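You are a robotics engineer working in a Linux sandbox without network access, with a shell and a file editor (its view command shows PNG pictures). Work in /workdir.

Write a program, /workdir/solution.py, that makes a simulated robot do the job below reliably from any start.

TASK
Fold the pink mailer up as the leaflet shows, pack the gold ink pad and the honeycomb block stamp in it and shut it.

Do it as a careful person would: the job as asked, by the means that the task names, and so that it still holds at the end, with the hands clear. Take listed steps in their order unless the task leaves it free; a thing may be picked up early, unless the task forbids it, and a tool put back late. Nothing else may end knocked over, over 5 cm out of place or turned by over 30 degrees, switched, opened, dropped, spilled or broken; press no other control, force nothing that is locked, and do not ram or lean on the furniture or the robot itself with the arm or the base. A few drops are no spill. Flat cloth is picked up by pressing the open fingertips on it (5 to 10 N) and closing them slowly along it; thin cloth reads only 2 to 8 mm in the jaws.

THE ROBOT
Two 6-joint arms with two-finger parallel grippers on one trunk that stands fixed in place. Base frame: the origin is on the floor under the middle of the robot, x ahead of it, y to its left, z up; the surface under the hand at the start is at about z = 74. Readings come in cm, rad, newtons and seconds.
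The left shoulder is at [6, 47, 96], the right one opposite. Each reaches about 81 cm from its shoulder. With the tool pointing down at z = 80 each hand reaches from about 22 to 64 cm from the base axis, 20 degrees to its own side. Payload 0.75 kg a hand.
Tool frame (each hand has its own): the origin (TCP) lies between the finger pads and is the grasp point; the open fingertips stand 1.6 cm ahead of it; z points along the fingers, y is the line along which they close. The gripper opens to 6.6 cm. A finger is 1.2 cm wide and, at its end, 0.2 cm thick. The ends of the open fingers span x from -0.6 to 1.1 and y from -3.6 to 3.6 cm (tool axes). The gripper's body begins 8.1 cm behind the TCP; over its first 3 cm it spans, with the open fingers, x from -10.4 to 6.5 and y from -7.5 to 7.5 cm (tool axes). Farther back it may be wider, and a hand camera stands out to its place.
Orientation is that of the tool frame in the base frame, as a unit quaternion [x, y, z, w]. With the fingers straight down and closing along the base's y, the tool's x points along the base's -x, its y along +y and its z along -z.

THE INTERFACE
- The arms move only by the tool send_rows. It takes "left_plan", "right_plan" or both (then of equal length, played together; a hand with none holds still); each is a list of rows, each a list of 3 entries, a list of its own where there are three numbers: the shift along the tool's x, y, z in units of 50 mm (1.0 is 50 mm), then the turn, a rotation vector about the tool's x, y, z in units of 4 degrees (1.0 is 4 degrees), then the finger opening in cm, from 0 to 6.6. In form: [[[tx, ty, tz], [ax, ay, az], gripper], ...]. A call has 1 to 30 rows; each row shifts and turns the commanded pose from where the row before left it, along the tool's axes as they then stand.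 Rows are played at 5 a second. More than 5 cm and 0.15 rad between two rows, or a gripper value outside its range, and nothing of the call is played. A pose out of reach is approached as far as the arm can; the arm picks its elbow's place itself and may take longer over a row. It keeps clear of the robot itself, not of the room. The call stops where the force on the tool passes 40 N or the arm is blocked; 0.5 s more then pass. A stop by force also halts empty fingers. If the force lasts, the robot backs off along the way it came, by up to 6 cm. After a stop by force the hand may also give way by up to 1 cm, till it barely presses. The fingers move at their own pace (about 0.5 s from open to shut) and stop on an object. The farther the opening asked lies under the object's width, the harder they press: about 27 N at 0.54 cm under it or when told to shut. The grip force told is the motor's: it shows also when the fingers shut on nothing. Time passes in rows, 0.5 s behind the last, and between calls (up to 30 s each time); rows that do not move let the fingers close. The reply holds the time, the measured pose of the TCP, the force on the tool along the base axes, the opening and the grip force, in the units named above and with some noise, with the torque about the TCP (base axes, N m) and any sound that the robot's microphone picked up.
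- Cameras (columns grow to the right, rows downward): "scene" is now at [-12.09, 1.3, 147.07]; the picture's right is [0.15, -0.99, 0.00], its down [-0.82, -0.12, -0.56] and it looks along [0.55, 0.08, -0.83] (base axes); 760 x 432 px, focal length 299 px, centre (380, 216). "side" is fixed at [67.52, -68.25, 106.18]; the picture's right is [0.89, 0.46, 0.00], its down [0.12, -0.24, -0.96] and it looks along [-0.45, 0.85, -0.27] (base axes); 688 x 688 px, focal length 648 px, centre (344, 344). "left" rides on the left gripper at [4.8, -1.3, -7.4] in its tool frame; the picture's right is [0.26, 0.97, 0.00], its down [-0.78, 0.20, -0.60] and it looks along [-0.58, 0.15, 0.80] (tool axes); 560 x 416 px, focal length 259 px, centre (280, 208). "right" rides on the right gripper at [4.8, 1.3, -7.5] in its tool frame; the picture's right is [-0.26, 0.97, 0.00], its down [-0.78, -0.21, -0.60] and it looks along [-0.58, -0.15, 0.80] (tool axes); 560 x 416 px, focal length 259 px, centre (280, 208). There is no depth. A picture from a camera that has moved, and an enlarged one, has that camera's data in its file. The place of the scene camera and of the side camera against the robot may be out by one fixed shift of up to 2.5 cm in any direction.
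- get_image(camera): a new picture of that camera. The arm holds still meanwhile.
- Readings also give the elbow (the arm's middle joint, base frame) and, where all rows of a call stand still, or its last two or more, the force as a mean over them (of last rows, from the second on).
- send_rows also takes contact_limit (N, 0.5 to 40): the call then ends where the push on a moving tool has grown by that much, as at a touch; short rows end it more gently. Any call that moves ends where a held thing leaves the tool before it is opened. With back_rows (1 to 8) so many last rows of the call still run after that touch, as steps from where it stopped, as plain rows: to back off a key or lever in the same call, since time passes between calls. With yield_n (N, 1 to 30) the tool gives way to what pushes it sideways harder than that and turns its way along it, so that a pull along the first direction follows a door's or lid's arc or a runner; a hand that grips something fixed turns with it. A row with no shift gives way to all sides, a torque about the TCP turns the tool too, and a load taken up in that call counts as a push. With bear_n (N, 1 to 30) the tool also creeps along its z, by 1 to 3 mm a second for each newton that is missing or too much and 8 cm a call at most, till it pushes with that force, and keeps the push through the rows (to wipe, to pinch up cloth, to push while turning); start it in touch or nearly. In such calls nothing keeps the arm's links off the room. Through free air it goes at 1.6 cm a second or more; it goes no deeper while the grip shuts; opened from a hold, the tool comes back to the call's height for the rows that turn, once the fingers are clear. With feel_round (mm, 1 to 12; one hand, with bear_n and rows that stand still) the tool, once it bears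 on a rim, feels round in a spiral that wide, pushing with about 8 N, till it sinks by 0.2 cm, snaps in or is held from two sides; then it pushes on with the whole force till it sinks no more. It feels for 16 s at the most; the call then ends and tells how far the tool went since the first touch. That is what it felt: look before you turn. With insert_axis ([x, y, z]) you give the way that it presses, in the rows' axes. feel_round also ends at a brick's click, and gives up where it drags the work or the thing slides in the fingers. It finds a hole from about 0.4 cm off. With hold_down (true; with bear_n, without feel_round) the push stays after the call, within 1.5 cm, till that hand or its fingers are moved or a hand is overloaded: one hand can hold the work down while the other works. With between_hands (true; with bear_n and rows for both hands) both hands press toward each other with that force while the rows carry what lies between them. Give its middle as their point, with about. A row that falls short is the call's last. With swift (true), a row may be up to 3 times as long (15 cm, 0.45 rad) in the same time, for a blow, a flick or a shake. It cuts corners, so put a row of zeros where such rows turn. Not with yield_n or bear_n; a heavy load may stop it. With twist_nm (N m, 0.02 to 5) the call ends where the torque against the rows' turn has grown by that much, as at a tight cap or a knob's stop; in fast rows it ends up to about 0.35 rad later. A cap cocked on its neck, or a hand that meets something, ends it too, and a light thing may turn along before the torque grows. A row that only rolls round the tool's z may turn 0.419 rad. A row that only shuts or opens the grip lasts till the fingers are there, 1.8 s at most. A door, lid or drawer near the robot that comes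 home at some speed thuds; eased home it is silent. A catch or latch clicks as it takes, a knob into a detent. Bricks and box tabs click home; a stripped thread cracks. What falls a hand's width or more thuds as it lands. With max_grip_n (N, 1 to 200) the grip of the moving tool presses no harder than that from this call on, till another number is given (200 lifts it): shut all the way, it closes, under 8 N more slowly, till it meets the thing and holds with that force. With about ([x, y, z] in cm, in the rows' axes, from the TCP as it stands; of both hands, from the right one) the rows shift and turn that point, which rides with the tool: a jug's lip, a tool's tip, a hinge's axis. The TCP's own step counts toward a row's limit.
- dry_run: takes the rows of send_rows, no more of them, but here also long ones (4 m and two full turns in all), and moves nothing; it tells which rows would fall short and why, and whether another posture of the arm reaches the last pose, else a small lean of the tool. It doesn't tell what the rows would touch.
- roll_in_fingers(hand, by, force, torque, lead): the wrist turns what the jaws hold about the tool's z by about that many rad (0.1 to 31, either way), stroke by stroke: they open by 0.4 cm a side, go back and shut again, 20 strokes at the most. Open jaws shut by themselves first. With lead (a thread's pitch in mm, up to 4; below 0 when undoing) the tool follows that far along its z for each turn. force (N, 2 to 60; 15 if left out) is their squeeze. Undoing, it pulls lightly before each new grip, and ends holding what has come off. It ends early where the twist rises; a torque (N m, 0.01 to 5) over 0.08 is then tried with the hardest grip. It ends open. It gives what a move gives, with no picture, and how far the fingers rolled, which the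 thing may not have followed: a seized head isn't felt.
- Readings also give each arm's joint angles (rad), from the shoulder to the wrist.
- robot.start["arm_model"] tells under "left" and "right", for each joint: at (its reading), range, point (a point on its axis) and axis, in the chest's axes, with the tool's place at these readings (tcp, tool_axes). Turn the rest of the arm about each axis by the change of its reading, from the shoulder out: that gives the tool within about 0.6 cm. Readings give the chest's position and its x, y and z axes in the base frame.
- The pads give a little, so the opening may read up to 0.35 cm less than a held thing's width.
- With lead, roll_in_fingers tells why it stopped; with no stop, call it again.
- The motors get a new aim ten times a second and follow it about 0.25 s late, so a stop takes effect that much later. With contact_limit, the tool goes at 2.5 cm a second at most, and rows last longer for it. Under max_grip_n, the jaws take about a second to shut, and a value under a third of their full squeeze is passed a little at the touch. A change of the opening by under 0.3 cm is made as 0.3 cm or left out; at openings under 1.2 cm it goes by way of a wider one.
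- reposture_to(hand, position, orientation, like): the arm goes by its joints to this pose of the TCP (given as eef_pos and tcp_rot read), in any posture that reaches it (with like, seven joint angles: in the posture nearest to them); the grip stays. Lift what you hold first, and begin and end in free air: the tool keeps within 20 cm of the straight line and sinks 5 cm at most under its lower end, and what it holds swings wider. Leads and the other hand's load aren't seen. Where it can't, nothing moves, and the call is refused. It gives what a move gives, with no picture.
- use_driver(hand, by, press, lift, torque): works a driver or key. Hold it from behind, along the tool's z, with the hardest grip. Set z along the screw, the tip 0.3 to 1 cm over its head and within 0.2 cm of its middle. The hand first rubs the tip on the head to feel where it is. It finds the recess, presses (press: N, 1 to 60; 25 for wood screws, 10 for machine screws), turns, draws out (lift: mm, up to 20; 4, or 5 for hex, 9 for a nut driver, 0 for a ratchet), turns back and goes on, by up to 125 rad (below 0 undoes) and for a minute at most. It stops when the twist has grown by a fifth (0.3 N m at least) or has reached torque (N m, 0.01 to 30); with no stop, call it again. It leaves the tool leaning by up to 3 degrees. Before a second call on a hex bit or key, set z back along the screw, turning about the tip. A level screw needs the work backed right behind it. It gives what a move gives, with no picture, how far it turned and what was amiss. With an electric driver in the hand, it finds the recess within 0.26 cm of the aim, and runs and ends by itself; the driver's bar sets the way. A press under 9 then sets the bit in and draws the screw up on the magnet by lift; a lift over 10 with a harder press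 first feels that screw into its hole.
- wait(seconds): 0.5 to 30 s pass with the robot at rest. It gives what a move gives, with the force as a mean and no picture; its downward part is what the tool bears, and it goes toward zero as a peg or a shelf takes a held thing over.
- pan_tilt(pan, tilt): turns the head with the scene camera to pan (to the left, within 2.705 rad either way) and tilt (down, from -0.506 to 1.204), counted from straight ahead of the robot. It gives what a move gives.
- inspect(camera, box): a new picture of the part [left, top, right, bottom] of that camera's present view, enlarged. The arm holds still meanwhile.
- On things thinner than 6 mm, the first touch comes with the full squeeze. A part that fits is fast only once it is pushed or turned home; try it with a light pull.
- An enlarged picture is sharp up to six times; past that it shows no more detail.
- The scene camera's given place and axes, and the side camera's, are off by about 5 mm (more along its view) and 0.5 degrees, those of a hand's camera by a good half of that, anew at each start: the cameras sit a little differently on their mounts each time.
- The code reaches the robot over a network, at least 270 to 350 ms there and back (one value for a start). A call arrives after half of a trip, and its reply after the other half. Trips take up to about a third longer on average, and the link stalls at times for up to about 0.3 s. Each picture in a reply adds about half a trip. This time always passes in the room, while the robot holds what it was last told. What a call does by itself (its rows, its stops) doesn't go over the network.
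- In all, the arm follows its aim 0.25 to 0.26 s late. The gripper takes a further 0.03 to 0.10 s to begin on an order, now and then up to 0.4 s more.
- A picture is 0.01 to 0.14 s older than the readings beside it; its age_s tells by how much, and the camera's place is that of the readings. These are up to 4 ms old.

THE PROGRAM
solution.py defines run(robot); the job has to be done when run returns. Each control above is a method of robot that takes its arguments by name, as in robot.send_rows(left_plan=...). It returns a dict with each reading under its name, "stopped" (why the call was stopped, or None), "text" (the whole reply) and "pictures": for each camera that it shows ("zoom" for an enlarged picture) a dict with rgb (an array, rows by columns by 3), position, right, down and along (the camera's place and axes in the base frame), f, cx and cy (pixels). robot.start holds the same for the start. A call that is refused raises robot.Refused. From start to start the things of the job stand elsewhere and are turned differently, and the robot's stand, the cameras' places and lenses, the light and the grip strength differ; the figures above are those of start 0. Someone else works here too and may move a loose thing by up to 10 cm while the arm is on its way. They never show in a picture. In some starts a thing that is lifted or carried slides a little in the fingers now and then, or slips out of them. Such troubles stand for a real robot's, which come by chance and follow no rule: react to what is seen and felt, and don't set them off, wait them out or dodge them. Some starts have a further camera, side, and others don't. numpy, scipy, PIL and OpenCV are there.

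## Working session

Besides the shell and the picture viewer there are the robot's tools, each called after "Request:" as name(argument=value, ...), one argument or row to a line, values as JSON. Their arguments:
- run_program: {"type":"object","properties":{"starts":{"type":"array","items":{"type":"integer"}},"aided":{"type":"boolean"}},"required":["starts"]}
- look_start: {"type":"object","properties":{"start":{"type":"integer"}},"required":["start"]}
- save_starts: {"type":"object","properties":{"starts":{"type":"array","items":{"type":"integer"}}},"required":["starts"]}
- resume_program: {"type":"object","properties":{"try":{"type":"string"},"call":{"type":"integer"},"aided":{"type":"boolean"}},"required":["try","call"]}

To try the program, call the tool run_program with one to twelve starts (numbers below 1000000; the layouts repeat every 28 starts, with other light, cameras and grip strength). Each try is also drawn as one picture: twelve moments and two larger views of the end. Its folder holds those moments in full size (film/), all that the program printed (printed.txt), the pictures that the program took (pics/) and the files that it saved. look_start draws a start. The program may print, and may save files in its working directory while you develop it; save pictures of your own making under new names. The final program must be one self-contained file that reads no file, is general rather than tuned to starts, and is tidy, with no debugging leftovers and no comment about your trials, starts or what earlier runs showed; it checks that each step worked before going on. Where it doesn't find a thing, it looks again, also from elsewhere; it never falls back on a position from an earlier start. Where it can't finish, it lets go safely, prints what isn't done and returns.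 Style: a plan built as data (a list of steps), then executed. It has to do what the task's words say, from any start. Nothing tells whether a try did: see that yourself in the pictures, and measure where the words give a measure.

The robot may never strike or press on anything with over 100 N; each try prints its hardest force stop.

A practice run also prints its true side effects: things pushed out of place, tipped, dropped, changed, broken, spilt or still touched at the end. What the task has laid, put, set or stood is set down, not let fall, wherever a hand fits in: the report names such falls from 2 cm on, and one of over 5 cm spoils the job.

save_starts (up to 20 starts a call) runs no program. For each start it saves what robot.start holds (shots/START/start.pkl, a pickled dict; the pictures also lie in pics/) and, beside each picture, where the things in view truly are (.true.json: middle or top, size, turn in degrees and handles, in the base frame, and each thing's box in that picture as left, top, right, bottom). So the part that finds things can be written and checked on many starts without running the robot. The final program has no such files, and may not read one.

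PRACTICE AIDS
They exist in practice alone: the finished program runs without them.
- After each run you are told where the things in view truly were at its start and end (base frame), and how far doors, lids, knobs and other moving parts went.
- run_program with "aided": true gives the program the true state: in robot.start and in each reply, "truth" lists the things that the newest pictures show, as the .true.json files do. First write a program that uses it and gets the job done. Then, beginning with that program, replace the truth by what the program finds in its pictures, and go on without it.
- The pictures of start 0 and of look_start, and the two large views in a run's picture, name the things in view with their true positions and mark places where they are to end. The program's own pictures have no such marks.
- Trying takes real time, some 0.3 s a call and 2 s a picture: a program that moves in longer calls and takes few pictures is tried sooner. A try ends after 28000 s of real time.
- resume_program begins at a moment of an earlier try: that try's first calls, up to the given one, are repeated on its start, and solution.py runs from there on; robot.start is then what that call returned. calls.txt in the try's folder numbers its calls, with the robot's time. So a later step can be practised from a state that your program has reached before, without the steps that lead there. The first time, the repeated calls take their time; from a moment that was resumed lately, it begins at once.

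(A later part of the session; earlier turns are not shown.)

Request:
run_program(
  starts=[16,17,18,19,20,21],
  aided=true,
)

```text
start 16: the program ran to its end; ended at 1464 s after 966 calls; force stops 0; side effects: none; picture: runs/092_start16/film.png
truly, at the start (base frame, cm): pink mailer middle [27.0, -15.3, 74.1], turned -95.0 degrees; gold ink pad middle [40.5, 29.0, 74.9], turned -165.0 degrees; pink mailer inside top [27.4, -15.3, 74.3], turned -95.0 degrees; honeycomb block stamp middle [37.0, -38.1, 74.9], turned -62.0 degrees; pink mailer left inner wall middle [28.8, 3.7, 74.1], turned to 0.0 degrees (shut 90.0, open 0.0); pink mailer left wall top middle [28.5, 0.4, 74.1], turned to 0.0 degrees (shut 90.0, open 0.0); pink mailer left back ear middle [36.8, -4.6, 74.1], turned to 0.0 degrees (shut 90.0, open 0.0); pink mailer left outer wall middle [28.1, -3.0, 74.1], turned to -0.0 degrees (shut 90.0, open 0.0); pink mailer right back ear middle [34.7, -27.7, 74.1], turned to 0.0 degrees (shut 90.0, open 0.0); pink mailer right inner wall middle [25.2, -34.3, 74.1], turned to 0.0 degrees (shut 90.0, open 0.0); pink mailer right wall top middle [25.5, -31.0, 74.1], turned to 0.0 degrees (shut 90.0, open 0.0); pink mailer right outer wall middle [25.8, -27.7, 74.1], turned to -0.0 degrees (shut 90.0, open 0.0); pink mailer left lid wing middle [45.7, -6.5, 74.1], turned to 0.0 degrees (shut 90.0, open 0.0); pink mailer right lid wing middle [43.8, -27.4, 74.1], turned to 0.0 degrees (shut 90.0, open 0.0); pink mailer left front ear middle [19.3, -2.9, 74.1], turned to -0.0 degrees (shut 90.0, open 0.0); pink mailer back wall middle [35.9, -16.1, 74.1], turned to -0.0 degrees (shut 90.0, open 0.0)
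truly, at the end (base frame, cm): pink mailer middle [33.7, -4.4, 74.1], turned -84.0 degrees; gold ink pad middle [34.0, -0.5, 75.2], turned 95.0 degrees; pink mailer inside top [34.1, -4.3, 74.3], turned -84.0 degrees; honeycomb block stamp middle [34.6, -7.9, 75.2], turned 96.0 degrees; pink mailer right wall top middle [34.7, -13.4, 80.3], turned to 81.5 degrees (shut 90.0, open 0.0); pink mailer right front ear middle [31.4, -13.7, 77.1], turned to 89.5 degrees (shut 90.0, open 0.0); pink mailer right outer wall middle [34.7, -13.7, 77.2], turned to 89.6 degrees (shut 90.0, open 0.0); pink mailer right inner wall middle [34.7, -13.0, 77.4], turned to 97.8 degrees (shut 90.0, open 0.0); pink mailer right lid wing middle [34.6, -12.3, 77.8], turned to 95.5 degrees (shut 90.0, open 0.0); pink mailer right back ear middle [37.9, -13.0, 77.0], turned to 89.5 degrees (shut 90.0, open 0.0); pink mailer left wall top middle [32.7, 4.6, 80.3], turned to 80.0 degrees (shut 90.0, open 0.0); napkin middle [58.1, 51.1, 76.7], its own corners [[47.9, 61.7, 78.5], [51.7, 48.0, 74.0], [67.2, 41.5, 74.8], [73.1, 49.6, 75.5]], 23% lying open; pink mailer lid middle [33.7, -4.4, 80.0], turned to 91.1 degrees (shut 90.0, open 0.0); pink mailer front wall middle [27.8, -5.1, 77.2], turned to 89.2 degrees (shut 90.0, open 0.0); pink mailer left outer wall middle [32.7, 4.9, 77.2], turned to 89.6 degrees (shut 90.0, open 0.0); pink mailer tuck flap middle [28.1, -5.0, 77.1], turned to 88.5 degrees (shut 90.0, open 0.0)
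truly, parts that move: pink mailer left inner wall turns from 90 (shut) to 0 (open) degrees: 0 at the start, -0.5 to 109.5 on the way, 99.2 at the end; pink mailer left wall top turns from 90 (shut) to 0 (open) degrees: 0 at the start, -0.1 to 99.1 on the way, 80 at the end; pink mailer left back ear turns from 90 (shut) to 0 (open) degrees: 0 at the start, -0.1 to 163 on the way, 89.5 at the end; pink mailer left outer wall turns from 90 (shut) to 0 (open) degrees: -0 at the start, -0 to 90.4 on the way, 89.6 at the end; pink mailer right back ear turns from 90 (shut) to 0 (open) degrees: 0 at the start, -11.9 to 146.8 on the way, 89.5 at the end; pink mailer right inner wall turns from 90 (shut) to 0 (open) degrees: 0 at the start, 0 to 105 on the way, 97.8 at the end; pink mailer right wall top turns from 90 (shut) to 0 (open) degrees: 0 at the start, 0 to 98 on the way, 81.5 at the end; pink mailer right outer wall turns from 90 (shut) to 0 (open) degrees: -0 at the start, -0 to 97.2 on the way, 89.6 at the end
ALL DONE | repeated: [['slide the mailer to x = 39', 2]] lid 91.1

start 17: the program ran to its end; ended at 1336 s after 949 calls; force stops 0; side effects: none; picture: runs/092_start17/film.png
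truly, at the start (base frame, cm): pink mailer middle [35.4, 4.5, 74.1], turned -58.0 degrees; gold ink pad middle [52.6, 37.3, 74.9], turned 97.0 degrees; pink mailer inside top [35.7, 4.8, 74.3], turned -58.0 degrees; honeycomb block stamp middle [49.9, -30.6, 74.9], turned -128.0 degrees; pink mailer left lid wing middle [45.0, 22.8, 74.1], turned to 0.0 degrees (shut 90.0, open 0.0); pink mailer right front ear middle [34.0, -10.0, 74.1], turned to -0.0 degrees (shut 90.0, open 0.0); pink mailer left back ear middle [36.7, 19.1, 74.1], turned to 0.0 degrees (shut 90.0, open 0.0); pink mailer right outer wall middle [41.9, -6.0, 74.1], turned to -0.0 degrees (shut 90.0, open 0.0); pink mailer right wall top middle [43.7, -8.9, 74.1], turned to 0.0 degrees (shut 90.0, open 0.0); pink mailer front wall middle [27.8, -0.2, 74.1], turned to 0.0 degrees (shut 90.0, open 0.0); pink mailer right inner wall middle [45.4, -11.7, 74.1], turned to 0.0 degrees (shut 90.0, open 0.0); pink mailer lid middle [50.5, 13.9, 74.1], turned to -0.0 degrees (shut 90.0, open 0.0); pink mailer left wall top middle [27.1, 18.0, 74.1], turned to 0.0 degrees (shut 90.0, open 0.0); pink mailer left outer wall middle [28.8, 15.1, 74.1], turned to -0.0 degrees (shut 90.0, open 0.0); pink mailer left inner wall middle [25.3, 20.8, 74.1], turned to 0.0 degrees (shut 90.0, open 0.0); pink mailer back wall middle [43.0, 9.3, 74.1], turned to -0.0 degrees (shut 90.0, open 0.0)
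truly, at the end (base frame, cm): pink mailer middle [34.0, -4.2, 74.1], turned -86.0 degrees; gold ink pad middle [34.5, -0.5, 75.2], turned 95.0 degrees; pink mailer inside top [34.4, -4.1, 74.3], turned -86.0 degrees; honeycomb block stamp middle [34.5, -7.5, 75.2], turned -87.0 degrees; pink mailer right wall top middle [34.7, -13.1, 80.3], turned to 82.4 degrees (shut 90.0, open 0.0); pink mailer right front ear middle [31.4, -13.4, 77.1], turned to 89.5 degrees (shut 90.0, open 0.0); pink mailer right outer wall middle [34.8, -13.5, 77.2], turned to 89.6 degrees (shut 90.0, open 0.0); pink mailer right inner wall middle [34.7, -12.8, 77.3], turned to 96.9 degrees (shut 90.0, open 0.0); pink mailer right lid wing middle [34.7, -12.1, 77.8], turned to 94.8 degrees (shut 90.0, open 0.0); pink mailer right back ear middle [37.9, -12.9, 77.0], turned to 89.5 degrees (shut 90.0, open 0.0); pink mailer left wall top middle [33.3, 4.8, 80.3], turned to 80.2 degrees (shut 90.0, open 0.0); pink mailer lid middle [34.1, -4.1, 80.0], turned to 91.0 degrees (shut 90.0, open 0.0); pink mailer left outer wall middle [33.3, 5.2, 77.2], turned to 89.6 degrees (shut 90.0, open 0.0); pink mailer left front ear middle [30.0, 4.6, 77.1], turned to 89.5 degrees (shut 90.0, open 0.0); pink mailer left inner wall middle [33.4, 4.5, 77.4], turned to 99.0 degrees (shut 90.0, open 0.0); pink mailer left back ear middle [36.5, 5.1, 77.0], turned to 89.5 degrees (shut 90.0, open 0.0)
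truly, parts that move: pink mailer left lid wing turns from 90 (shut) to 0 (open) degrees: 0 at the start, -1.3 to 172 on the way, 95.6 at the end; pink mailer right front ear turns from 90 (shut) to 0 (open) degrees: -0 at the start, -19.1 to 146.1 on the way, 89.5 at the end; pink mailer left back ear turns from 90 (shut) to 0 (open) degrees: 0 at the start, -0.1 to 161.3 on the way, 89.5 at the end; pink mailer right outer wall turns from 90 (shut) to 0 (open) degrees: -0 at the start, -0 to 96.4 on the way, 89.6 at the end; pink mailer right wall top turns from 90 (shut) to 0 (open) degrees: 0 at the start, 0 to 99.1 on the way, 82.4 at the end; pink mailer front wall turns from 90 (shut) to 0 (open) degrees: 0 at the start, 0 to 143.4 on the way, 89.1 at the end; pink mailer right inner wall turns from 90 (shut) to 0 (open) degrees: 0 at the start, 0 to 106.3 on the way, 96.9 at the end; pink mailer lid turns from 90 (shut) to 0 (open) degrees: -0 at the start, -5.6 to 91.1 on the way, 91 at the end
ALL DONE | repeated: [['slide the mailer to x = 27', 2], ['slide the mailer to x = 39', 2]] lid 91.0

start 18: the program ran to its end; ended at 1367 s after 960 calls; force stops 0; side effects: none; picture: runs/092_start18/film.png
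truly, at the start (base frame, cm): pink mailer middle [30.3, 3.8, 74.1], turned -110.0 degrees; gold ink pad middle [41.6, 42.5, 74.9], turned -31.0 degrees; pink mailer inside top [30.7, 3.7, 74.3], turned -110.0 degrees; honeycomb block stamp middle [32.9, -24.7, 74.9], turned -162.0 degrees; pink mailer right back ear middle [34.6, -10.1, 74.1], turned to 0.0 degrees (shut 90.0, open 0.0); pink mailer right outer wall middle [26.0, -7.8, 74.1], turned to -0.0 degrees (shut 90.0, open 0.0); pink mailer right wall top middle [24.8, -11.0, 74.1], turned to 0.0 degrees (shut 90.0, open 0.0); pink mailer left outer wall middle [34.6, 15.5, 74.1], turned to -0.0 degrees (shut 90.0, open 0.0); pink mailer left front ear middle [26.1, 17.8, 74.1], turned to -0.0 degrees (shut 90.0, open 0.0); pink mailer left wall top middle [35.8, 18.7, 74.1], turned to 0.0 degrees (shut 90.0, open 0.0); pink mailer right inner wall middle [23.7, -14.1, 74.1], turned to 0.0 degrees (shut 90.0, open 0.0); pink mailer right lid wing middle [43.4, -12.1, 74.1], turned to 0.0 degrees (shut 90.0, open 0.0); pink mailer left inner wall middle [36.9, 21.8, 74.1], turned to 0.0 degrees (shut 90.0, open 0.0); pink mailer back wall middle [38.7, 0.7, 74.1], turned to -0.0 degrees (shut 90.0, open 0.0); pink mailer left back ear middle [42.6, 11.7, 74.1], turned to 0.0 degrees (shut 90.0, open 0.0); pink mailer front wall middle [21.9, 6.9, 74.1], turned to 0.0 degrees (shut 90.0, open 0.0)
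truly, at the end (base frame, cm): pink mailer middle [33.8, -4.1, 74.1], turned -85.0 degrees; gold ink pad middle [34.0, -0.5, 75.2], turned -86.0 degrees; pink mailer inside top [34.2, -4.0, 74.3], turned -85.0 degrees; honeycomb block stamp middle [34.4, -7.5, 75.2], turned -85.0 degrees; pink mailer right wall top middle [34.6, -13.0, 80.3], turned to 81.5 degrees (shut 90.0, open 0.0); pink mailer right front ear middle [31.3, -13.3, 77.1], turned to 89.5 degrees (shut 90.0, open 0.0); pink mailer right outer wall middle [34.6, -13.4, 77.2], turned to 89.6 degrees (shut 90.0, open 0.0); pink mailer right inner wall middle [34.6, -12.7, 77.3], turned to 97.7 degrees (shut 90.0, open 0.0); pink mailer right lid wing middle [34.5, -12.0, 77.8], turned to 94.7 degrees (shut 90.0, open 0.0); pink mailer right back ear middle [37.8, -12.8, 77.0], turned to 89.5 degrees (shut 90.0, open 0.0); pink mailer left wall top middle [33.0, 4.9, 80.3], turned to 79.8 degrees (shut 90.0, open 0.0); pink mailer left outer wall middle [33.0, 5.2, 77.2], turned to 89.6 degrees (shut 90.0, open 0.0); pink mailer lid middle [33.8, -4.1, 80.0], turned to 91.1 degrees (shut 90.0, open 0.0); pink mailer left front ear middle [29.7, 4.6, 77.1], turned to 89.5 degrees (shut 90.0, open 0.0); pink mailer left inner wall middle [33.1, 4.5, 77.4], turned to 99.4 degrees (shut 90.0, open 0.0); pink mailer left back ear middle [36.2, 5.2, 77.0], turned to 89.5 degrees (shut 90.0, open 0.0)
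truly, parts that move: pink mailer right back ear turns from 90 (shut) to 0 (open) degrees: 0 at the start, -15.3 to 140.5 on the way, 89.5 at the end; pink mailer right outer wall turns from 90 (shut) to 0 (open) degrees: -0 at the start, -0 to 96.3 on the way, 89.6 at the end; pink mailer right wall top turns from 90 (shut) to 0 (open) degrees: 0 at the start, 0 to 98.9 on the way, 81.5 at the end; pink mailer left outer wall turns from 90 (shut) to 0 (open) degrees: -0 at the start, -0 to 90.4 on the way, 89.6 at the end; pink mailer left front ear turns from 90 (shut) to 0 (open) degrees: -0 at the start, -18.2 to 155.3 on the way, 89.5 at the end; pink mailer left wall top turns from 90 (shut) to 0 (open) degrees: 0 at the start, 0 to 99.3 on the way, 79.8 at the end; pink mailer right inner wall turns from 90 (shut) to 0 (open) degrees: 0 at the start, 0 to 109.8 on the way, 97.7 at the end; pink mailer right lid wing turns from 90 (shut) to 0 (open) degrees: 0 at the start, -24.4 to 172 on the way, 94.7 at the end
ALL DONE | repeated: [['slide the mailer to x = 27', 2]] lid 91.1

start 19: the program ran to its end; ended at 1384 s after 962 calls; force stops 0; side effects: none; picture: runs/092_start19/film.png
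truly, at the start (base frame, cm): pink mailer middle [30.8, 8.0, 74.1], turned -105.0 degrees; gold ink pad middle [47.1, 34.5, 74.9], turned 77.0 degrees; pink mailer inside top [31.2, 7.9, 74.3], turned -105.0 degrees; honeycomb block stamp middle [37.5, -25.7, 74.9], turned 162.0 degrees; pink mailer right outer wall middle [27.6, -4.0, 74.1], turned to -0.0 degrees (shut 90.0, open 0.0); pink mailer right wall top middle [26.7, -7.2, 74.1], turned to 0.0 degrees (shut 90.0, open 0.0); pink mailer right inner wall middle [25.8, -10.5, 74.1], turned to 0.0 degrees (shut 90.0, open 0.0); pink mailer right back ear middle [36.3, -5.5, 74.1], turned to 0.0 degrees (shut 90.0, open 0.0); pink mailer left wall top middle [34.9, 23.2, 74.1], turned to 0.0 degrees (shut 90.0, open 0.0); pink mailer left inner wall middle [35.8, 26.4, 74.1], turned to 0.0 degrees (shut 90.0, open 0.0); pink mailer left outer wall middle [34.1, 20.0, 74.1], turned to -0.0 degrees (shut 90.0, open 0.0); pink mailer right front ear middle [19.3, -0.9, 74.1], turned to -0.0 degrees (shut 90.0, open 0.0); pink mailer left front ear middle [25.3, 21.5, 74.1], turned to -0.0 degrees (shut 90.0, open 0.0); pink mailer left back ear middle [42.4, 16.9, 74.1], turned to 0.0 degrees (shut 90.0, open 0.0); pink mailer back wall middle [39.5, 5.6, 74.1], turned to -0.0 degrees (shut 90.0, open 0.0); pink mailer front wall middle [22.2, 10.3, 74.1], turned to 0.0 degrees (shut 90.0, open 0.0)
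truly, at the end (base frame, cm): pink mailer middle [34.3, -3.2, 74.1], turned -88.0 degrees; gold ink pad middle [35.4, 0.4, 75.2], turned -88.0 degrees; pink mailer inside top [34.7, -3.2, 74.3], turned -88.0 degrees; honeycomb block stamp middle [34.4, -6.7, 75.2], turned -88.0 degrees; pink mailer right wall top middle [34.6, -12.2, 80.3], turned to 84.3 degrees (shut 90.0, open 0.0); pink mailer right front ear middle [31.3, -12.3, 77.1], turned to 89.5 degrees (shut 90.0, open 0.0); pink mailer right outer wall middle [34.6, -12.6, 77.2], turned to 89.6 degrees (shut 90.0, open 0.0); pink mailer right inner wall middle [34.6, -11.8, 77.3], turned to 95.0 degrees (shut 90.0, open 0.0); pink mailer right lid wing middle [34.6, -11.2, 77.8], turned to 94.6 degrees (shut 90.0, open 0.0); pink mailer right back ear middle [37.8, -12.1, 77.0], turned to 89.5 degrees (shut 90.0, open 0.0); pink mailer left wall top middle [34.0, 5.8, 80.3], turned to 80.6 degrees (shut 90.0, open 0.0); pink mailer left outer wall middle [33.9, 6.1, 77.2], turned to 89.6 degrees (shut 90.0, open 0.0); pink mailer left front ear middle [30.6, 5.7, 77.1], turned to 89.5 degrees (shut 90.0, open 0.0); pink mailer left inner wall middle [34.0, 5.4, 77.4], turned to 98.6 degrees (shut 90.0, open 0.0); pink mailer lid middle [34.3, -3.2, 80.0], turned to 91.1 degrees (shut 90.0, open 0.0); pink mailer left back ear middle [37.2, 5.9, 77.0], turned to 89.5 degrees (shut 90.0, open 0.0)
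truly, parts that move: pink mailer right outer wall turns from 90 (shut) to 0 (open) degrees: -0 at the start, -0 to 97 on the way, 89.6 at the end; pink mailer right wall top turns from 90 (shut) to 0 (open) degrees: 0 at the start, 0 to 98.3 on the way, 84.3 at the end; pink mailer right inner wall turns from 90 (shut) to 0 (open) degrees: 0 at the start, 0 to 101.6 on the way, 95 at the end; pink mailer right back ear turns from 90 (shut) to 0 (open) degrees: 0 at the start, -11.5 to 143.6 on the way, 89.5 at the end; pink mailer left wall top turns from 90 (shut) to 0 (open) degrees: 0 at the start, -0.1 to 99.1 on the way, 80.6 at the end; pink mailer left inner wall turns from 90 (shut) to 0 (open) degrees: 0 at the start, -1.6 to 110.2 on the way, 98.6 at the end; pink mailer left outer wall turns from 90 (shut) to 0 (open) degrees: -0 at the start, -0.6 to 90.4 on the way, 89.6 at the end; pink mailer right front ear turns from 90 (shut) to 0 (open) degrees: -0 at the start, -21.1 to 147.5 on the way, 89.5 at the end
ALL DONE | repeated: [['slide the mailer to x = 27', 2], ['slide the mailer to x = 39', 2]] lid 91.1

start 20: the program ran to its end; ended at 761 s after 488 calls; force stops 2, the hardest at 40 N; side effects: none; picture: runs/092_start20/film.png
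truly, at the start (base frame, cm): pink mailer middle [28.2, 12.9, 74.1], turned -125.0 degrees; gold ink pad middle [39.7, 41.1, 74.9], turned 39.0 degrees; pink mailer inside top [28.6, 12.7, 74.3], turned -125.0 degrees; honeycomb block stamp middle [31.2, -18.0, 74.9], turned 4.0 degrees; pink mailer back wall middle [35.6, 7.8, 74.1], turned to -0.0 degrees (shut 90.0, open 0.0); pink mailer right back ear middle [28.7, -1.6, 74.1], turned to 0.0 degrees (shut 90.0, open 0.0); pink mailer right lid wing middle [36.8, -5.9, 74.1], turned to 0.0 degrees (shut 90.0, open 0.0); pink mailer lid middle [42.7, 2.7, 74.1], turned to -0.0 degrees (shut 90.0, open 0.0); pink mailer right outer wall middle [21.1, 2.8, 74.1], turned to -0.0 degrees (shut 90.0, open 0.0); pink mailer tuck flap middle [49.6, -2.2, 74.1], turned to -0.0 degrees (shut 90.0, open 0.0); pink mailer right wall top middle [19.1, 0.0, 74.1], turned to 0.0 degrees (shut 90.0, open 0.0); pink mailer left lid wing middle [48.8, 11.2, 74.1], turned to 0.0 degrees (shut 90.0, open 0.0); pink mailer left back ear middle [42.1, 17.3, 74.1], turned to 0.0 degrees (shut 90.0, open 0.0); pink mailer right inner wall middle [17.2, -2.7, 74.1], turned to 0.0 degrees (shut 90.0, open 0.0); pink mailer left outer wall middle [35.4, 23.1, 74.1], turned to -0.0 degrees (shut 90.0, open 0.0); pink mailer front wall middle [21.0, 18.1, 74.1], turned to 0.0 degrees (shut 90.0, open 0.0)
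truly, at the end (base frame, cm): pink mailer middle [43.4, 3.8, 74.1], turned -104.0 degrees; gold ink pad middle [39.7, 41.1, 74.9], turned 39.0 degrees; pink mailer inside top [43.7, 3.7, 74.3], turned -104.0 degrees; honeycomb block stamp middle [35.6, -36.8, 74.9], turned 75.0 degrees; pink mailer left front ear middle [38.7, 16.9, 76.4], turned to 0.5 degrees (shut 90.0, open 0.0); pink mailer left inner wall middle [48.1, 22.3, 74.2], turned to -0.1 degrees (shut 90.0, open 0.0); pink mailer right inner wall middle [38.6, -14.8, 74.2], turned to -0.0 degrees (shut 90.0, open 0.0); pink mailer left wall top middle [47.3, 19.1, 74.2], turned to -0.2 degrees (shut 90.0, open 0.0); pink mailer left outer wall middle [46.4, 15.8, 74.2], turned to 0.1 degrees (shut 90.0, open 0.0); pink mailer right wall top middle [39.4, -11.5, 74.2], turned to 0.8 degrees (shut 90.0, open 0.0); pink mailer right outer wall middle [40.3, -8.2, 74.2], turned to 0.0 degrees (shut 90.0, open 0.0); pink mailer front wall middle [35.8, 5.7, 76.5], turned to 50.1 degrees (shut 90.0, open 0.0); pink mailer right lid wing middle [53.1, -9.5, 83.9], turned to -12.0 degrees (shut 90.0, open 0.0); pink mailer right front ear middle [35.3, -4.2, 78.0], turned to 74.9 degrees (shut 90.0, open 0.0); pink mailer right back ear middle [46.1, -7.0, 78.0], turned to 73.2 degrees (shut 90.0, open 0.0); pink mailer left back ear middle [53.5, 13.2, 76.6], turned to -0.3 degrees (shut 90.0, open 0.0)
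truly, parts that move: pink mailer back wall turns from 90 (shut) to 0 (open) degrees: -0 at the start, -0 to 132.7 on the way, 57.4 at the end; pink mailer right back ear turns from 90 (shut) to 0 (open) degrees: 0 at the start, -11.8 to 141.5 on the way, 73.2 at the end; pink mailer right lid wing turns from 90 (shut) to 0 (open) degrees: 0 at the start, -24.4 to 1.4 on the way, -12 at the end; pink mailer lid turns from 90 (shut) to 0 (open) degrees: -0 at the start, -8.5 to 0.9 on the way, -0.2 at the end; pink mailer right outer wall turns from 90 (shut) to 0 (open) degrees: -0 at the start, -0.1 to 0.7 on the way, 0 at the end; pink mailer tuck flap turns from 90 (shut) to 0 (open) degrees: -0 at the start, -0 to -0 on the way, -0 at the end; pink mailer right wall top turns from 90 (shut) to 0 (open) degrees: 0 at the start, -0.1 to 1.2 on the way, 0.8 at the end; pink mailer left lid wing turns from 90 (shut) to 0 (open) degrees: 0 at the start, 0 to 0.1 on the way, 0.1 at the end
UNDONE: fold the left back ear in | repeated: [['slide the mailer to x = 27', 2], ['lift the front wall', 2], ['crease the front wall', 2], ['fold the left back ear in', 3]] lid -0.2

start 21: the program ran to its end; ended at 1146 s after 788 calls; force stops 0; side effects: none; picture: runs/092_start21/film.png
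truly, at the start (base frame, cm): pink mailer middle [29.9, 4.0, 74.1], turned -60.0 degrees; gold ink pad middle [34.6, 35.7, 74.9], turned 146.0 degrees; pink mailer inside top [30.2, 4.2, 74.3], turned -60.0 degrees; honeycomb block stamp middle [40.0, -22.8, 74.9], turned -111.0 degrees; pink mailer left lid wing middle [40.1, 22.0, 74.1], turned to 0.0 degrees (shut 90.0, open 0.0); pink mailer right front ear middle [28.1, -10.5, 74.1], turned to -0.0 degrees (shut 90.0, open 0.0); pink mailer left back ear middle [31.7, 18.5, 74.1], turned to 0.0 degrees (shut 90.0, open 0.0); pink mailer right outer wall middle [36.1, -6.7, 74.1], turned to -0.0 degrees (shut 90.0, open 0.0); pink mailer front wall middle [22.2, -0.5, 74.1], turned to 0.0 degrees (shut 90.0, open 0.0); pink mailer tuck flap middle [52.5, 17.1, 74.1], turned to -0.0 degrees (shut 90.0, open 0.0); pink mailer lid middle [45.2, 12.9, 74.1], turned to -0.0 degrees (shut 90.0, open 0.0); pink mailer right wall top middle [37.8, -9.7, 74.1], turned to 0.0 degrees (shut 90.0, open 0.0); pink mailer right inner wall middle [39.5, -12.5, 74.1], turned to 0.0 degrees (shut 90.0, open 0.0); pink mailer right back ear middle [43.3, -1.6, 74.1], turned to 0.0 degrees (shut 90.0, open 0.0); pink mailer back wall middle [37.6, 8.5, 74.1], turned to -0.0 degrees (shut 90.0, open 0.0); pink mailer left wall top middle [22.0, 17.6, 74.1], turned to 0.0 degrees (shut 90.0, open 0.0)
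truly, at the end (base frame, cm): pink mailer middle [36.4, 26.2, 74.1], turned -101.0 degrees; gold ink pad middle [38.0, 29.1, 75.2], turned 87.0 degrees; pink mailer inside top [36.8, 26.1, 74.3], turned -101.0 degrees; honeycomb block stamp middle [35.6, -36.6, 74.9], turned -105.0 degrees; pink mailer tuck flap middle [42.5, 25.0, 94.4], turned to -0.0 degrees (shut 90.0, open 0.0); pink mailer left lid wing middle [44.3, 35.3, 86.1], turned to 1.2 degrees (shut 90.0, open 0.0); pink mailer left wall top middle [38.1, 35.0, 80.3], turned to 83.0 degrees (shut 90.0, open 0.0); pink mailer left front ear middle [34.9, 35.6, 77.1], turned to 89.5 degrees (shut 90.0, open 0.0); pink mailer lid middle [42.4, 25.0, 86.0], turned to -0.1 degrees (shut 90.0, open 0.0); pink mailer left inner wall middle [38.1, 34.6, 77.3], turned to 96.3 degrees (shut 90.0, open 0.0); pink mailer left outer wall middle [38.2, 35.3, 77.2], turned to 89.6 degrees (shut 90.0, open 0.0); pink mailer front wall middle [30.6, 27.3, 77.2], turned to 89.3 degrees (shut 90.0, open 0.0); pink mailer left back ear middle [41.4, 34.4, 77.1], turned to 89.5 degrees (shut 90.0, open 0.0); pink mailer back wall middle [42.3, 25.0, 77.2], turned to 89.3 degrees (shut 90.0, open 0.0); pink mailer right wall top middle [34.7, 17.3, 80.3], turned to 82.5 degrees (shut 90.0, open 0.0); pink mailer right lid wing middle [40.8, 14.7, 86.1], turned to -9.3 degrees (shut 90.0, open 0.0)
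truly, parts that move: pink mailer left lid wing turns from 90 (shut) to 0 (open) degrees: 0 at the start, 0 to 1.3 on the way, 1.2 at the end; pink mailer right front ear turns from 90 (shut) to 0 (open) degrees: -0 at the start, -19.8 to 145.6 on the way, 89.5 at the end; pink mailer left back ear turns from 90 (shut) to 0 (open) degrees: 0 at the start, 0 to 157 on the way, 89.5 at the end; pink mailer right outer wall turns from 90 (shut) to 0 (open) degrees: -0 at the start, -0 to 93.2 on the way, 89.6 at the end; pink mailer front wall turns from 90 (shut) to 0 (open) degrees: 0 at the start, 0 to 143.8 on the way, 89.3 at the end; pink mailer tuck flap turns from 90 (shut) to 0 (open) degrees: -0 at the start, -0 to -0 on the way, -0 at the end; pink mailer lid turns from 90 (shut) to 0 (open) degrees: -0 at the start, -6.8 to 1 on the way, -0.1 at the end; pink mailer right wall top turns from 90 (shut) to 0 (open) degrees: 0 at the start, 0 to 98.5 on the way, 82.5 at the end
UNDONE: pack the gold ink pad | repeated: [['slide the mailer to x = 39', 3], ['pack the gold ink pad', 2]] lid -0.1
```

```bash
cd /workdir/dev; ./s.sh 092_start20; echo; ./s.sh 092_start21 | tr '|' '\n' | tail -4; grep STEP ../runs/092_start21/dev.txt | tail -2;  ./s.sh 092_start21 715 790 | cut -c1-190
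```

```text
0 calibrate arms and cameras | 90 move pad | 96 move stamp | 135 slide 27 [26.8 1.7 -96.8] NOT | 164 slide 27 [26.9 0.6 -92.2] | 184 lift back wall B=41 Rbe=18 q0.13 | 222 slide 39 [38.4 -0.3 -87.1] | 251 crease back wall B=64 Rbe=0 MIS Rwing 0/-12 | 272 slide 41 [40.8 0 -89.6] MIS Rwing 0/-12 | 293 lift front wall F=0 Rfe=16 MIS Rwing 0/-12 [322] stopped in row 6 (right hand): the force on the tool passed its limit a [324] stopped in row 3 (right hand): the force on the tool passed its limit a NOT | 336 lift front wall F=46 Rfe=21 MIS Rwing 0/-12 | 357 crease front wall F=56 Rfe=16 MIS Rwing 0/-12 NOT | 378 crease front wall F=60 Rfe=13 MIS Rwing 0/-12 | 399 fold right back ear in Rbe=75 MIS Rwing 0/-12 | 418 fold right front ear in Rfe=76 MIS Rwing 0/-12 | 437 fold left back ear in Lbe=3 MIS Rwing 0/-12 !the left hand cannot reach [57 14 76] NOT | 454 fold left back ear in Lbe=3 MIS Rwing 0/-12 !the left hand cannot reach [56 14 76] NOT | 471 fold left back ear in Lbe=3 MIS Rwing 0/-12 !the left hand cannot reach [56 13 76] NOT

 601 raise left side Lout=45 Ltop=10 MIS Rbe 72/89 
 654 roll left side Lout=90 Ltop=81 Lin=99 B=88 F=88 MIS Rbe 72/89 [680] heard: click, click 
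 695 pack pad NOT 
 741 pack pad ERR[-40.7 -5.2 106] q0.00 !the mailer is not clearly seen !the mailer is not clearly seen
STEP 695 pack the gold ink pad
STEP 741 pack the gold ink pad
716 pick | | 39.4 1.9 74.1 -91 t0 l[-33.9 -5.3 0.5] e[-0.2 0.2 0.3] F[-3 -3 3] w6.59
718 pick | | 39.4 1.9 74.1 -91 t0 l[-33.8 -5.3 0.5] e[-0.1 0.3 0.3] F[-3 -4 3] w5.29
721 move_item | | 39.4 1.9 74.1 -91 t0 l[-25.9 -2.5 4.4] e[0.1 0.3 0.4] F[-4 -3 2] w5.29
LOOK 722 q0.36 [39.6 1.9 -91.1] err [0.2 0 0.3]
724 put_in_box | | 39.4 1.9 74.1 -91 t0 l[-3.3 -0.9 9.5] e[-0.2 0.4 -0] F[-8 -5 1] w5.29
726 put_in_box | | 39.4 1.9 74.1 -91 t0 l[-3.2 0.4 8.1] e[-0.2 0.6 0.1] F[-8 -6 0] w5.29
728 release | | 39.3 2.0 74.1 -92 t0 l[-3.6 0.8 0.7] e[-0.6 0.5 -0.1] F[-7 -5 3] w5.29
730 release | B=89 | 39.1 2.5 74.1 -93 t0 l[-3.5 0.9 0.8] e[-0.4 0.6 -0] F[2 2 0] w6.01
732 release | | 39.1 2.5 74.1 -93 t0 l[-3.4 -0.7 8.3] e[-0.3 0.4 -0.7] F[1 0 -4] w6.01
ITEM 734 gold q0.50 [42.1 5.4 -93] floor 0.3 ('true', [40.1, 5.6, 75.2], 87.0, 0, True)
736 put_in_box | | 39.1 2.5 74.1 -93 t0 l[-26 -2.8 13.1] e[0 0.2 0.1] F[5 4 -1] w6.01
LOOK 741 q0.39 [39.3 2.5 -93] err [0.2 0 0]
NOT DONE pack the gold ink pad
STEP 741 pack the gold ink pad
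ITEM 742 gold q0.37 [62.2 19.3 -180] floor 0.0 ('true', [40.1, 5.6, 75.2], 87.0, 0, True)
ITEM 743 gold q0.63 [40.3 5.6 -93] floor 0.0 ('true', [40.1, 5.6, 75.2], 87.0, 0, True)
747 pick | | 39.1 2.5 74.1 -93 t0 l[-3.4 1.6 10.1] e[-0.3 0.6 0.1] F[-4 -3 1] w6.59
749 pick | | 39.1 2.5 74.1 -93 t0 l[-3.3 1.3 10] e[-0.3 0.7 0.1] F[0 1 2] w6.59
ITEM 751 gold q0.59 [40.2 5.5 -93] floor 0.0 ('true', [40.1, 5.6, 75.2], 87.0, 0, True)
753 pick | | 39.1 2.5 74.1 -93 t0 l[-3.4 1.6 4.1] e[-0.4 0.6 0.1] F[1 1 2] w6.59
755 pick | | 39.1 2.5 74.1 -93 t0 l[-3.1 1 3.8] e[-0.3 0.5 -0.1] F[-1 0 2] w6.59
ITEM 757 gold q0.62 [40.1 5.5 -93] floor 0.0 ('true', [40.1, 5.6, 75.2], 87.0, 0, True)
759 pick | | 39.1 2.5 74.1 -93 t0 l[-3.5 1.5 3] e[-0.4 0.7 -0] F[1 0 3] w6.59
761 pick | | 39.1 2.5 74.1 -93 t0 l[-3.2 0.9 2.3] e[-0.4 0.6 -0.1] F[0 0 2] w6.59
763 pick | | 39.0 2.7 74.1 -94 t0 l[-3 0.7 0.7] e[-0.4 0.4 0] F[-5 -4 3] w6.59
765 pick | | 39.0 2.7 74.1 -94 t0 l[-3 0.8 0.7] e[-0.3 0.5 -0] F[-8 -5 2] w5.29
768 move_item | | 36.3 23.9 74.1 -100 t0 l[-26.1 -2.4 4.3] e[-0.1 0.4 0.3] F[4 4 -2] w5.29
LOOK 771 q0.00 [-4.2 21 4.8] err [-40.6 -3.1 104.5] MIS Rbe 72/89
775 move_item | | 36.3 24.0 74.1 -100 t0 l[42.9 4.4 9.6] e[0.3 0.3 0.1] F[0 0 -6] w5.29
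777 release | | 36.4 25.5 74.1 -101 t0 l[43 4.2 1] e[0.4 0.2 0.5] F[2 -1 3] w5.29
779 release | | 36.4 26.2 74.1 -101 t0 l[43 4.2 1] e[0.4 0.1 0.5] F[0 -1 3] w6.01
781 release | | 36.4 26.2 74.1 -101 t0 l[41.6 4.4 9.1] e[0.2 0.1 0.1] F[-1 0 -6] w6.01
Could not pack the gold ink pad: the mailer is not clearly seen
783 back_off | | 36.4 26.2 74.1 -101 t0 l[39 4.7 18] e[0 0 0.2] F[1 0 -3] w6.59
LOOK 788 q0.00 [-4.2 21 4.8] err [-40.7 -5.2 106]
Cannot go on: the mailer is not clearly seen
```

```bash
cd /workdir/dev; ./s.sh 092_start20 294 400 | cut -c1-150 | grep -v "^LOOK\. " | sed 's/ MIS Rwing 0.-12//'
```

```text
LOOK 296 q0.31 [40.8 0 -89.5] err [0 0 0.1]
298 hold | | 41.0 0.0 74.1 -90 t0 l[-1.4 1.8 0.2] e[-0.4 -0.5 -0.3] F[-10 -7 22] w6.51
LOOK 299 q0.32 [40.8 0 -89.6] err [0 0 0.1]
303 pry | | 41.0 0.0 74.1 -90 t0 r[13.3 -9 2.4] e[0 -0.4 0.1] F[4 -5 2] w4.98
305 pry | | 41.0 0.0 74.1 -90 t0 r[12.4 -8.7 0.5] e[-0.3 -0.1 0.4] F[3 -3 3] w4.98
307 pry | | 41.0 0.0 74.1 -90 t0 r[11.9 -8.7 0.2] e[0.9 -0.1 0.1] F[14 -5 7] w5.13
309 pry | Rfe=4 | 41.0 0.0 74.1 -90 t0 r[11.8 -8.7 0.7] e[0.9 -0.1 -0.6] F[6 0 -5] w5.10
311 pry | Rfe=39 | 41.2 0.1 74.1 -91 t0 r[10.4 -8.7 4] e[1.1 -0.1 -0.1] F[12 -5 3] w5.16
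313 pry | Rfe=17 | 41.2 0.1 74.1 -91 t0 r[13.9 -9 4.5] e[-0.2 -0.4 0.2] F[-5 4 -4] w4.98
LOOK 316 q0.25 [41 0.1 -90.9] err [0 0 0.2] Rfe=16
320 lift_wall | B=62 Rfe=12 | 41.7 0.4 74.1 -94 t0 r[11 -10.6 2.3] e[0.6 -0.4 -0] F[13 -9 5] w4.59
![322] stopped in row 6 (right hand): the force on the tool passed its limit at 40 N (the readings are from after the stop); the commanded pose is now
![324] stopped in row 3 (right hand): the force on the tool passed its limit at 40 N (the readings are from after the stop); the commanded pose is now
326 lift_wall | B=60 Rfe=8 | 44.4 2.5 74.1 -104 t0 r[6.8 -10.4 1.7] e[0.1 -0.1 -0] F[11 -6 9] w4.50
328 lift_wall | Rfe=17 | 44.6 2.6 74.1 -104 t0 r[8.6 -2 5.1] e[0.4 1.6 0.5] F[2 -5 3] w4.47
330 lift_wall | | 44.6 2.6 74.1 -104 t0 r[15.6 -9.9 3.7] e[0 -0.2 -0.3] F[-2 3 -5] w4.47
LOOK 336 q0.33 [44.2 2.6 -104] err [0 0 0.2] F=0 Rfe=16
NOT DONE lift the front wall
STEP 336 lift the front wall
LOOK 339 q0.32 [44.2 2.5 -104] err [0 0 0.1]
341 hold | | 44.5 2.6 74.1 -104 t0 l[-1.4 1.6 0.1] e[-0.3 -0.6 -0.3] F[-4 -4 23] w6.51
LOOK 342 q0.33 [44.2 2.6 -104] err [0 0 0.2]
346 lift_wall | Rfe=23 | 44.5 2.6 74.1 -104 t0 r[10.6 -10.2 2.3] e[0.2 0.1 -0] F[6 -3 3] w4.50
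348 lift_wall | F=2 Rfe=42 | 44.5 2.6 74.1 -104 t0 r[7.3 -9.6 1.7] e[0.6 0.7 -0.1] F[22 -4 18] w4.50
350 lift_wall | F=92 Rfe=20 | 45.0 2.8 74.1 -106 t0 r[8.4 -3.5 4.2] e[0.2 0.2 -0.3] F[7 -7 4] w4.56
352 lift_wall | F=46 | 45.0 2.8 74.1 -106 t0 r[15.7 -9.8 3.6] e[0.1 -0.1 -0.4] F[-3 1 -7] w4.47
LOOK 357 q0.36 [44.2 3.1 -106.6] err [0 0 0.1] F=46 Rfe=21
STEP 357 crease the front wall
LOOK 360 q0.37 [44.2 3.1 -106.7] err [0 0 0.1]
362 hold | | 44.5 3.2 74.1 -107 t0 l[-1.2 1.6 0.2] e[-0.2 -0.7 -0.3] F[-3 -3 21] w6.54
LOOK 363 q0.38 [44.2 3.1 -106.6] err [0 0 0.1]
367 crease_wall | Rfe=30 | 44.5 3.2 74.1 -107 t0 r[6 -9 4.2] e[0.1 -0.2 -0.3] F[7 -1 3] w4.50
369 crease_wall | F=97 Rfe=4 | 44.5 3.2 74.1 -107 t0 r[7.1 -4.8 4.2] e[-0.2 -0.2 -0.3] F[6 -6 4] w0.99
371 crease_wall | F=100 Rfe=12 | 44.7 3.1 74.1 -106 t0 r[6.7 -2.5 1.7] e[-1 -2.7 -0.7] F[4 -14 14] w5.52
373 crease_wall | F=57 | 44.9 3.1 74.1 -105 t0 r[16.2 -6.3 4.8] e[0.1 0 -0.4] F[-5 2 -5] w4.44
LOOK 378 q0.24 [44.1 3.5 -105.3] err [0.1 0 0.2] F=56 Rfe=16
NOT DONE crease the front wall
STEP 378 crease the front wall
LOOK 381 q0.26 [44.1 3.4 -105.5] err [0.1 0 -0.1]
383 hold | | 44.3 3.5 74.1 -105 t0 l[-1.3 1.7 0.1] e[-0.3 -0.5 -0.3] F[-2 -2 23] w6.51
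LOOK 384 q0.26 [44.1 3.4 -105.4] err [0.1 0 0]
388 crease_wall | Rfe=23 | 44.3 3.5 74.1 -105 t0 r[6.3 -7.9 4.5] e[0.2 0 -0.4] F[6 -2 4] w4.47
390 crease_wall | F=98 Rfe=2 | 44.3 3.5 74.1 -105 t0 r[7.3 -4.8 4.2] e[0 -0.2 -0.4] F[5 -6 3] w0.99
392 crease_wall | F=102 Rfe=11 | 44.3 3.5 74.1 -105 t0 r[6.7 -2.8 2] e[-1 -3 -0.4] F[5 -15 15] w5.25
394 crease_wall | F=58 Rfe=14 | 44.5 3.4 74.1 -104 t0 r[16.3 -6.3 4.8] e[0.2 0 -0.4] F[-5 2 -5] w4.53
LOOK 399 q0.16 [43.6 3.7 -104.5] err [-0.1 0 0.2] F=60 Rfe=13
STEP 399 fold the right back ear in
```

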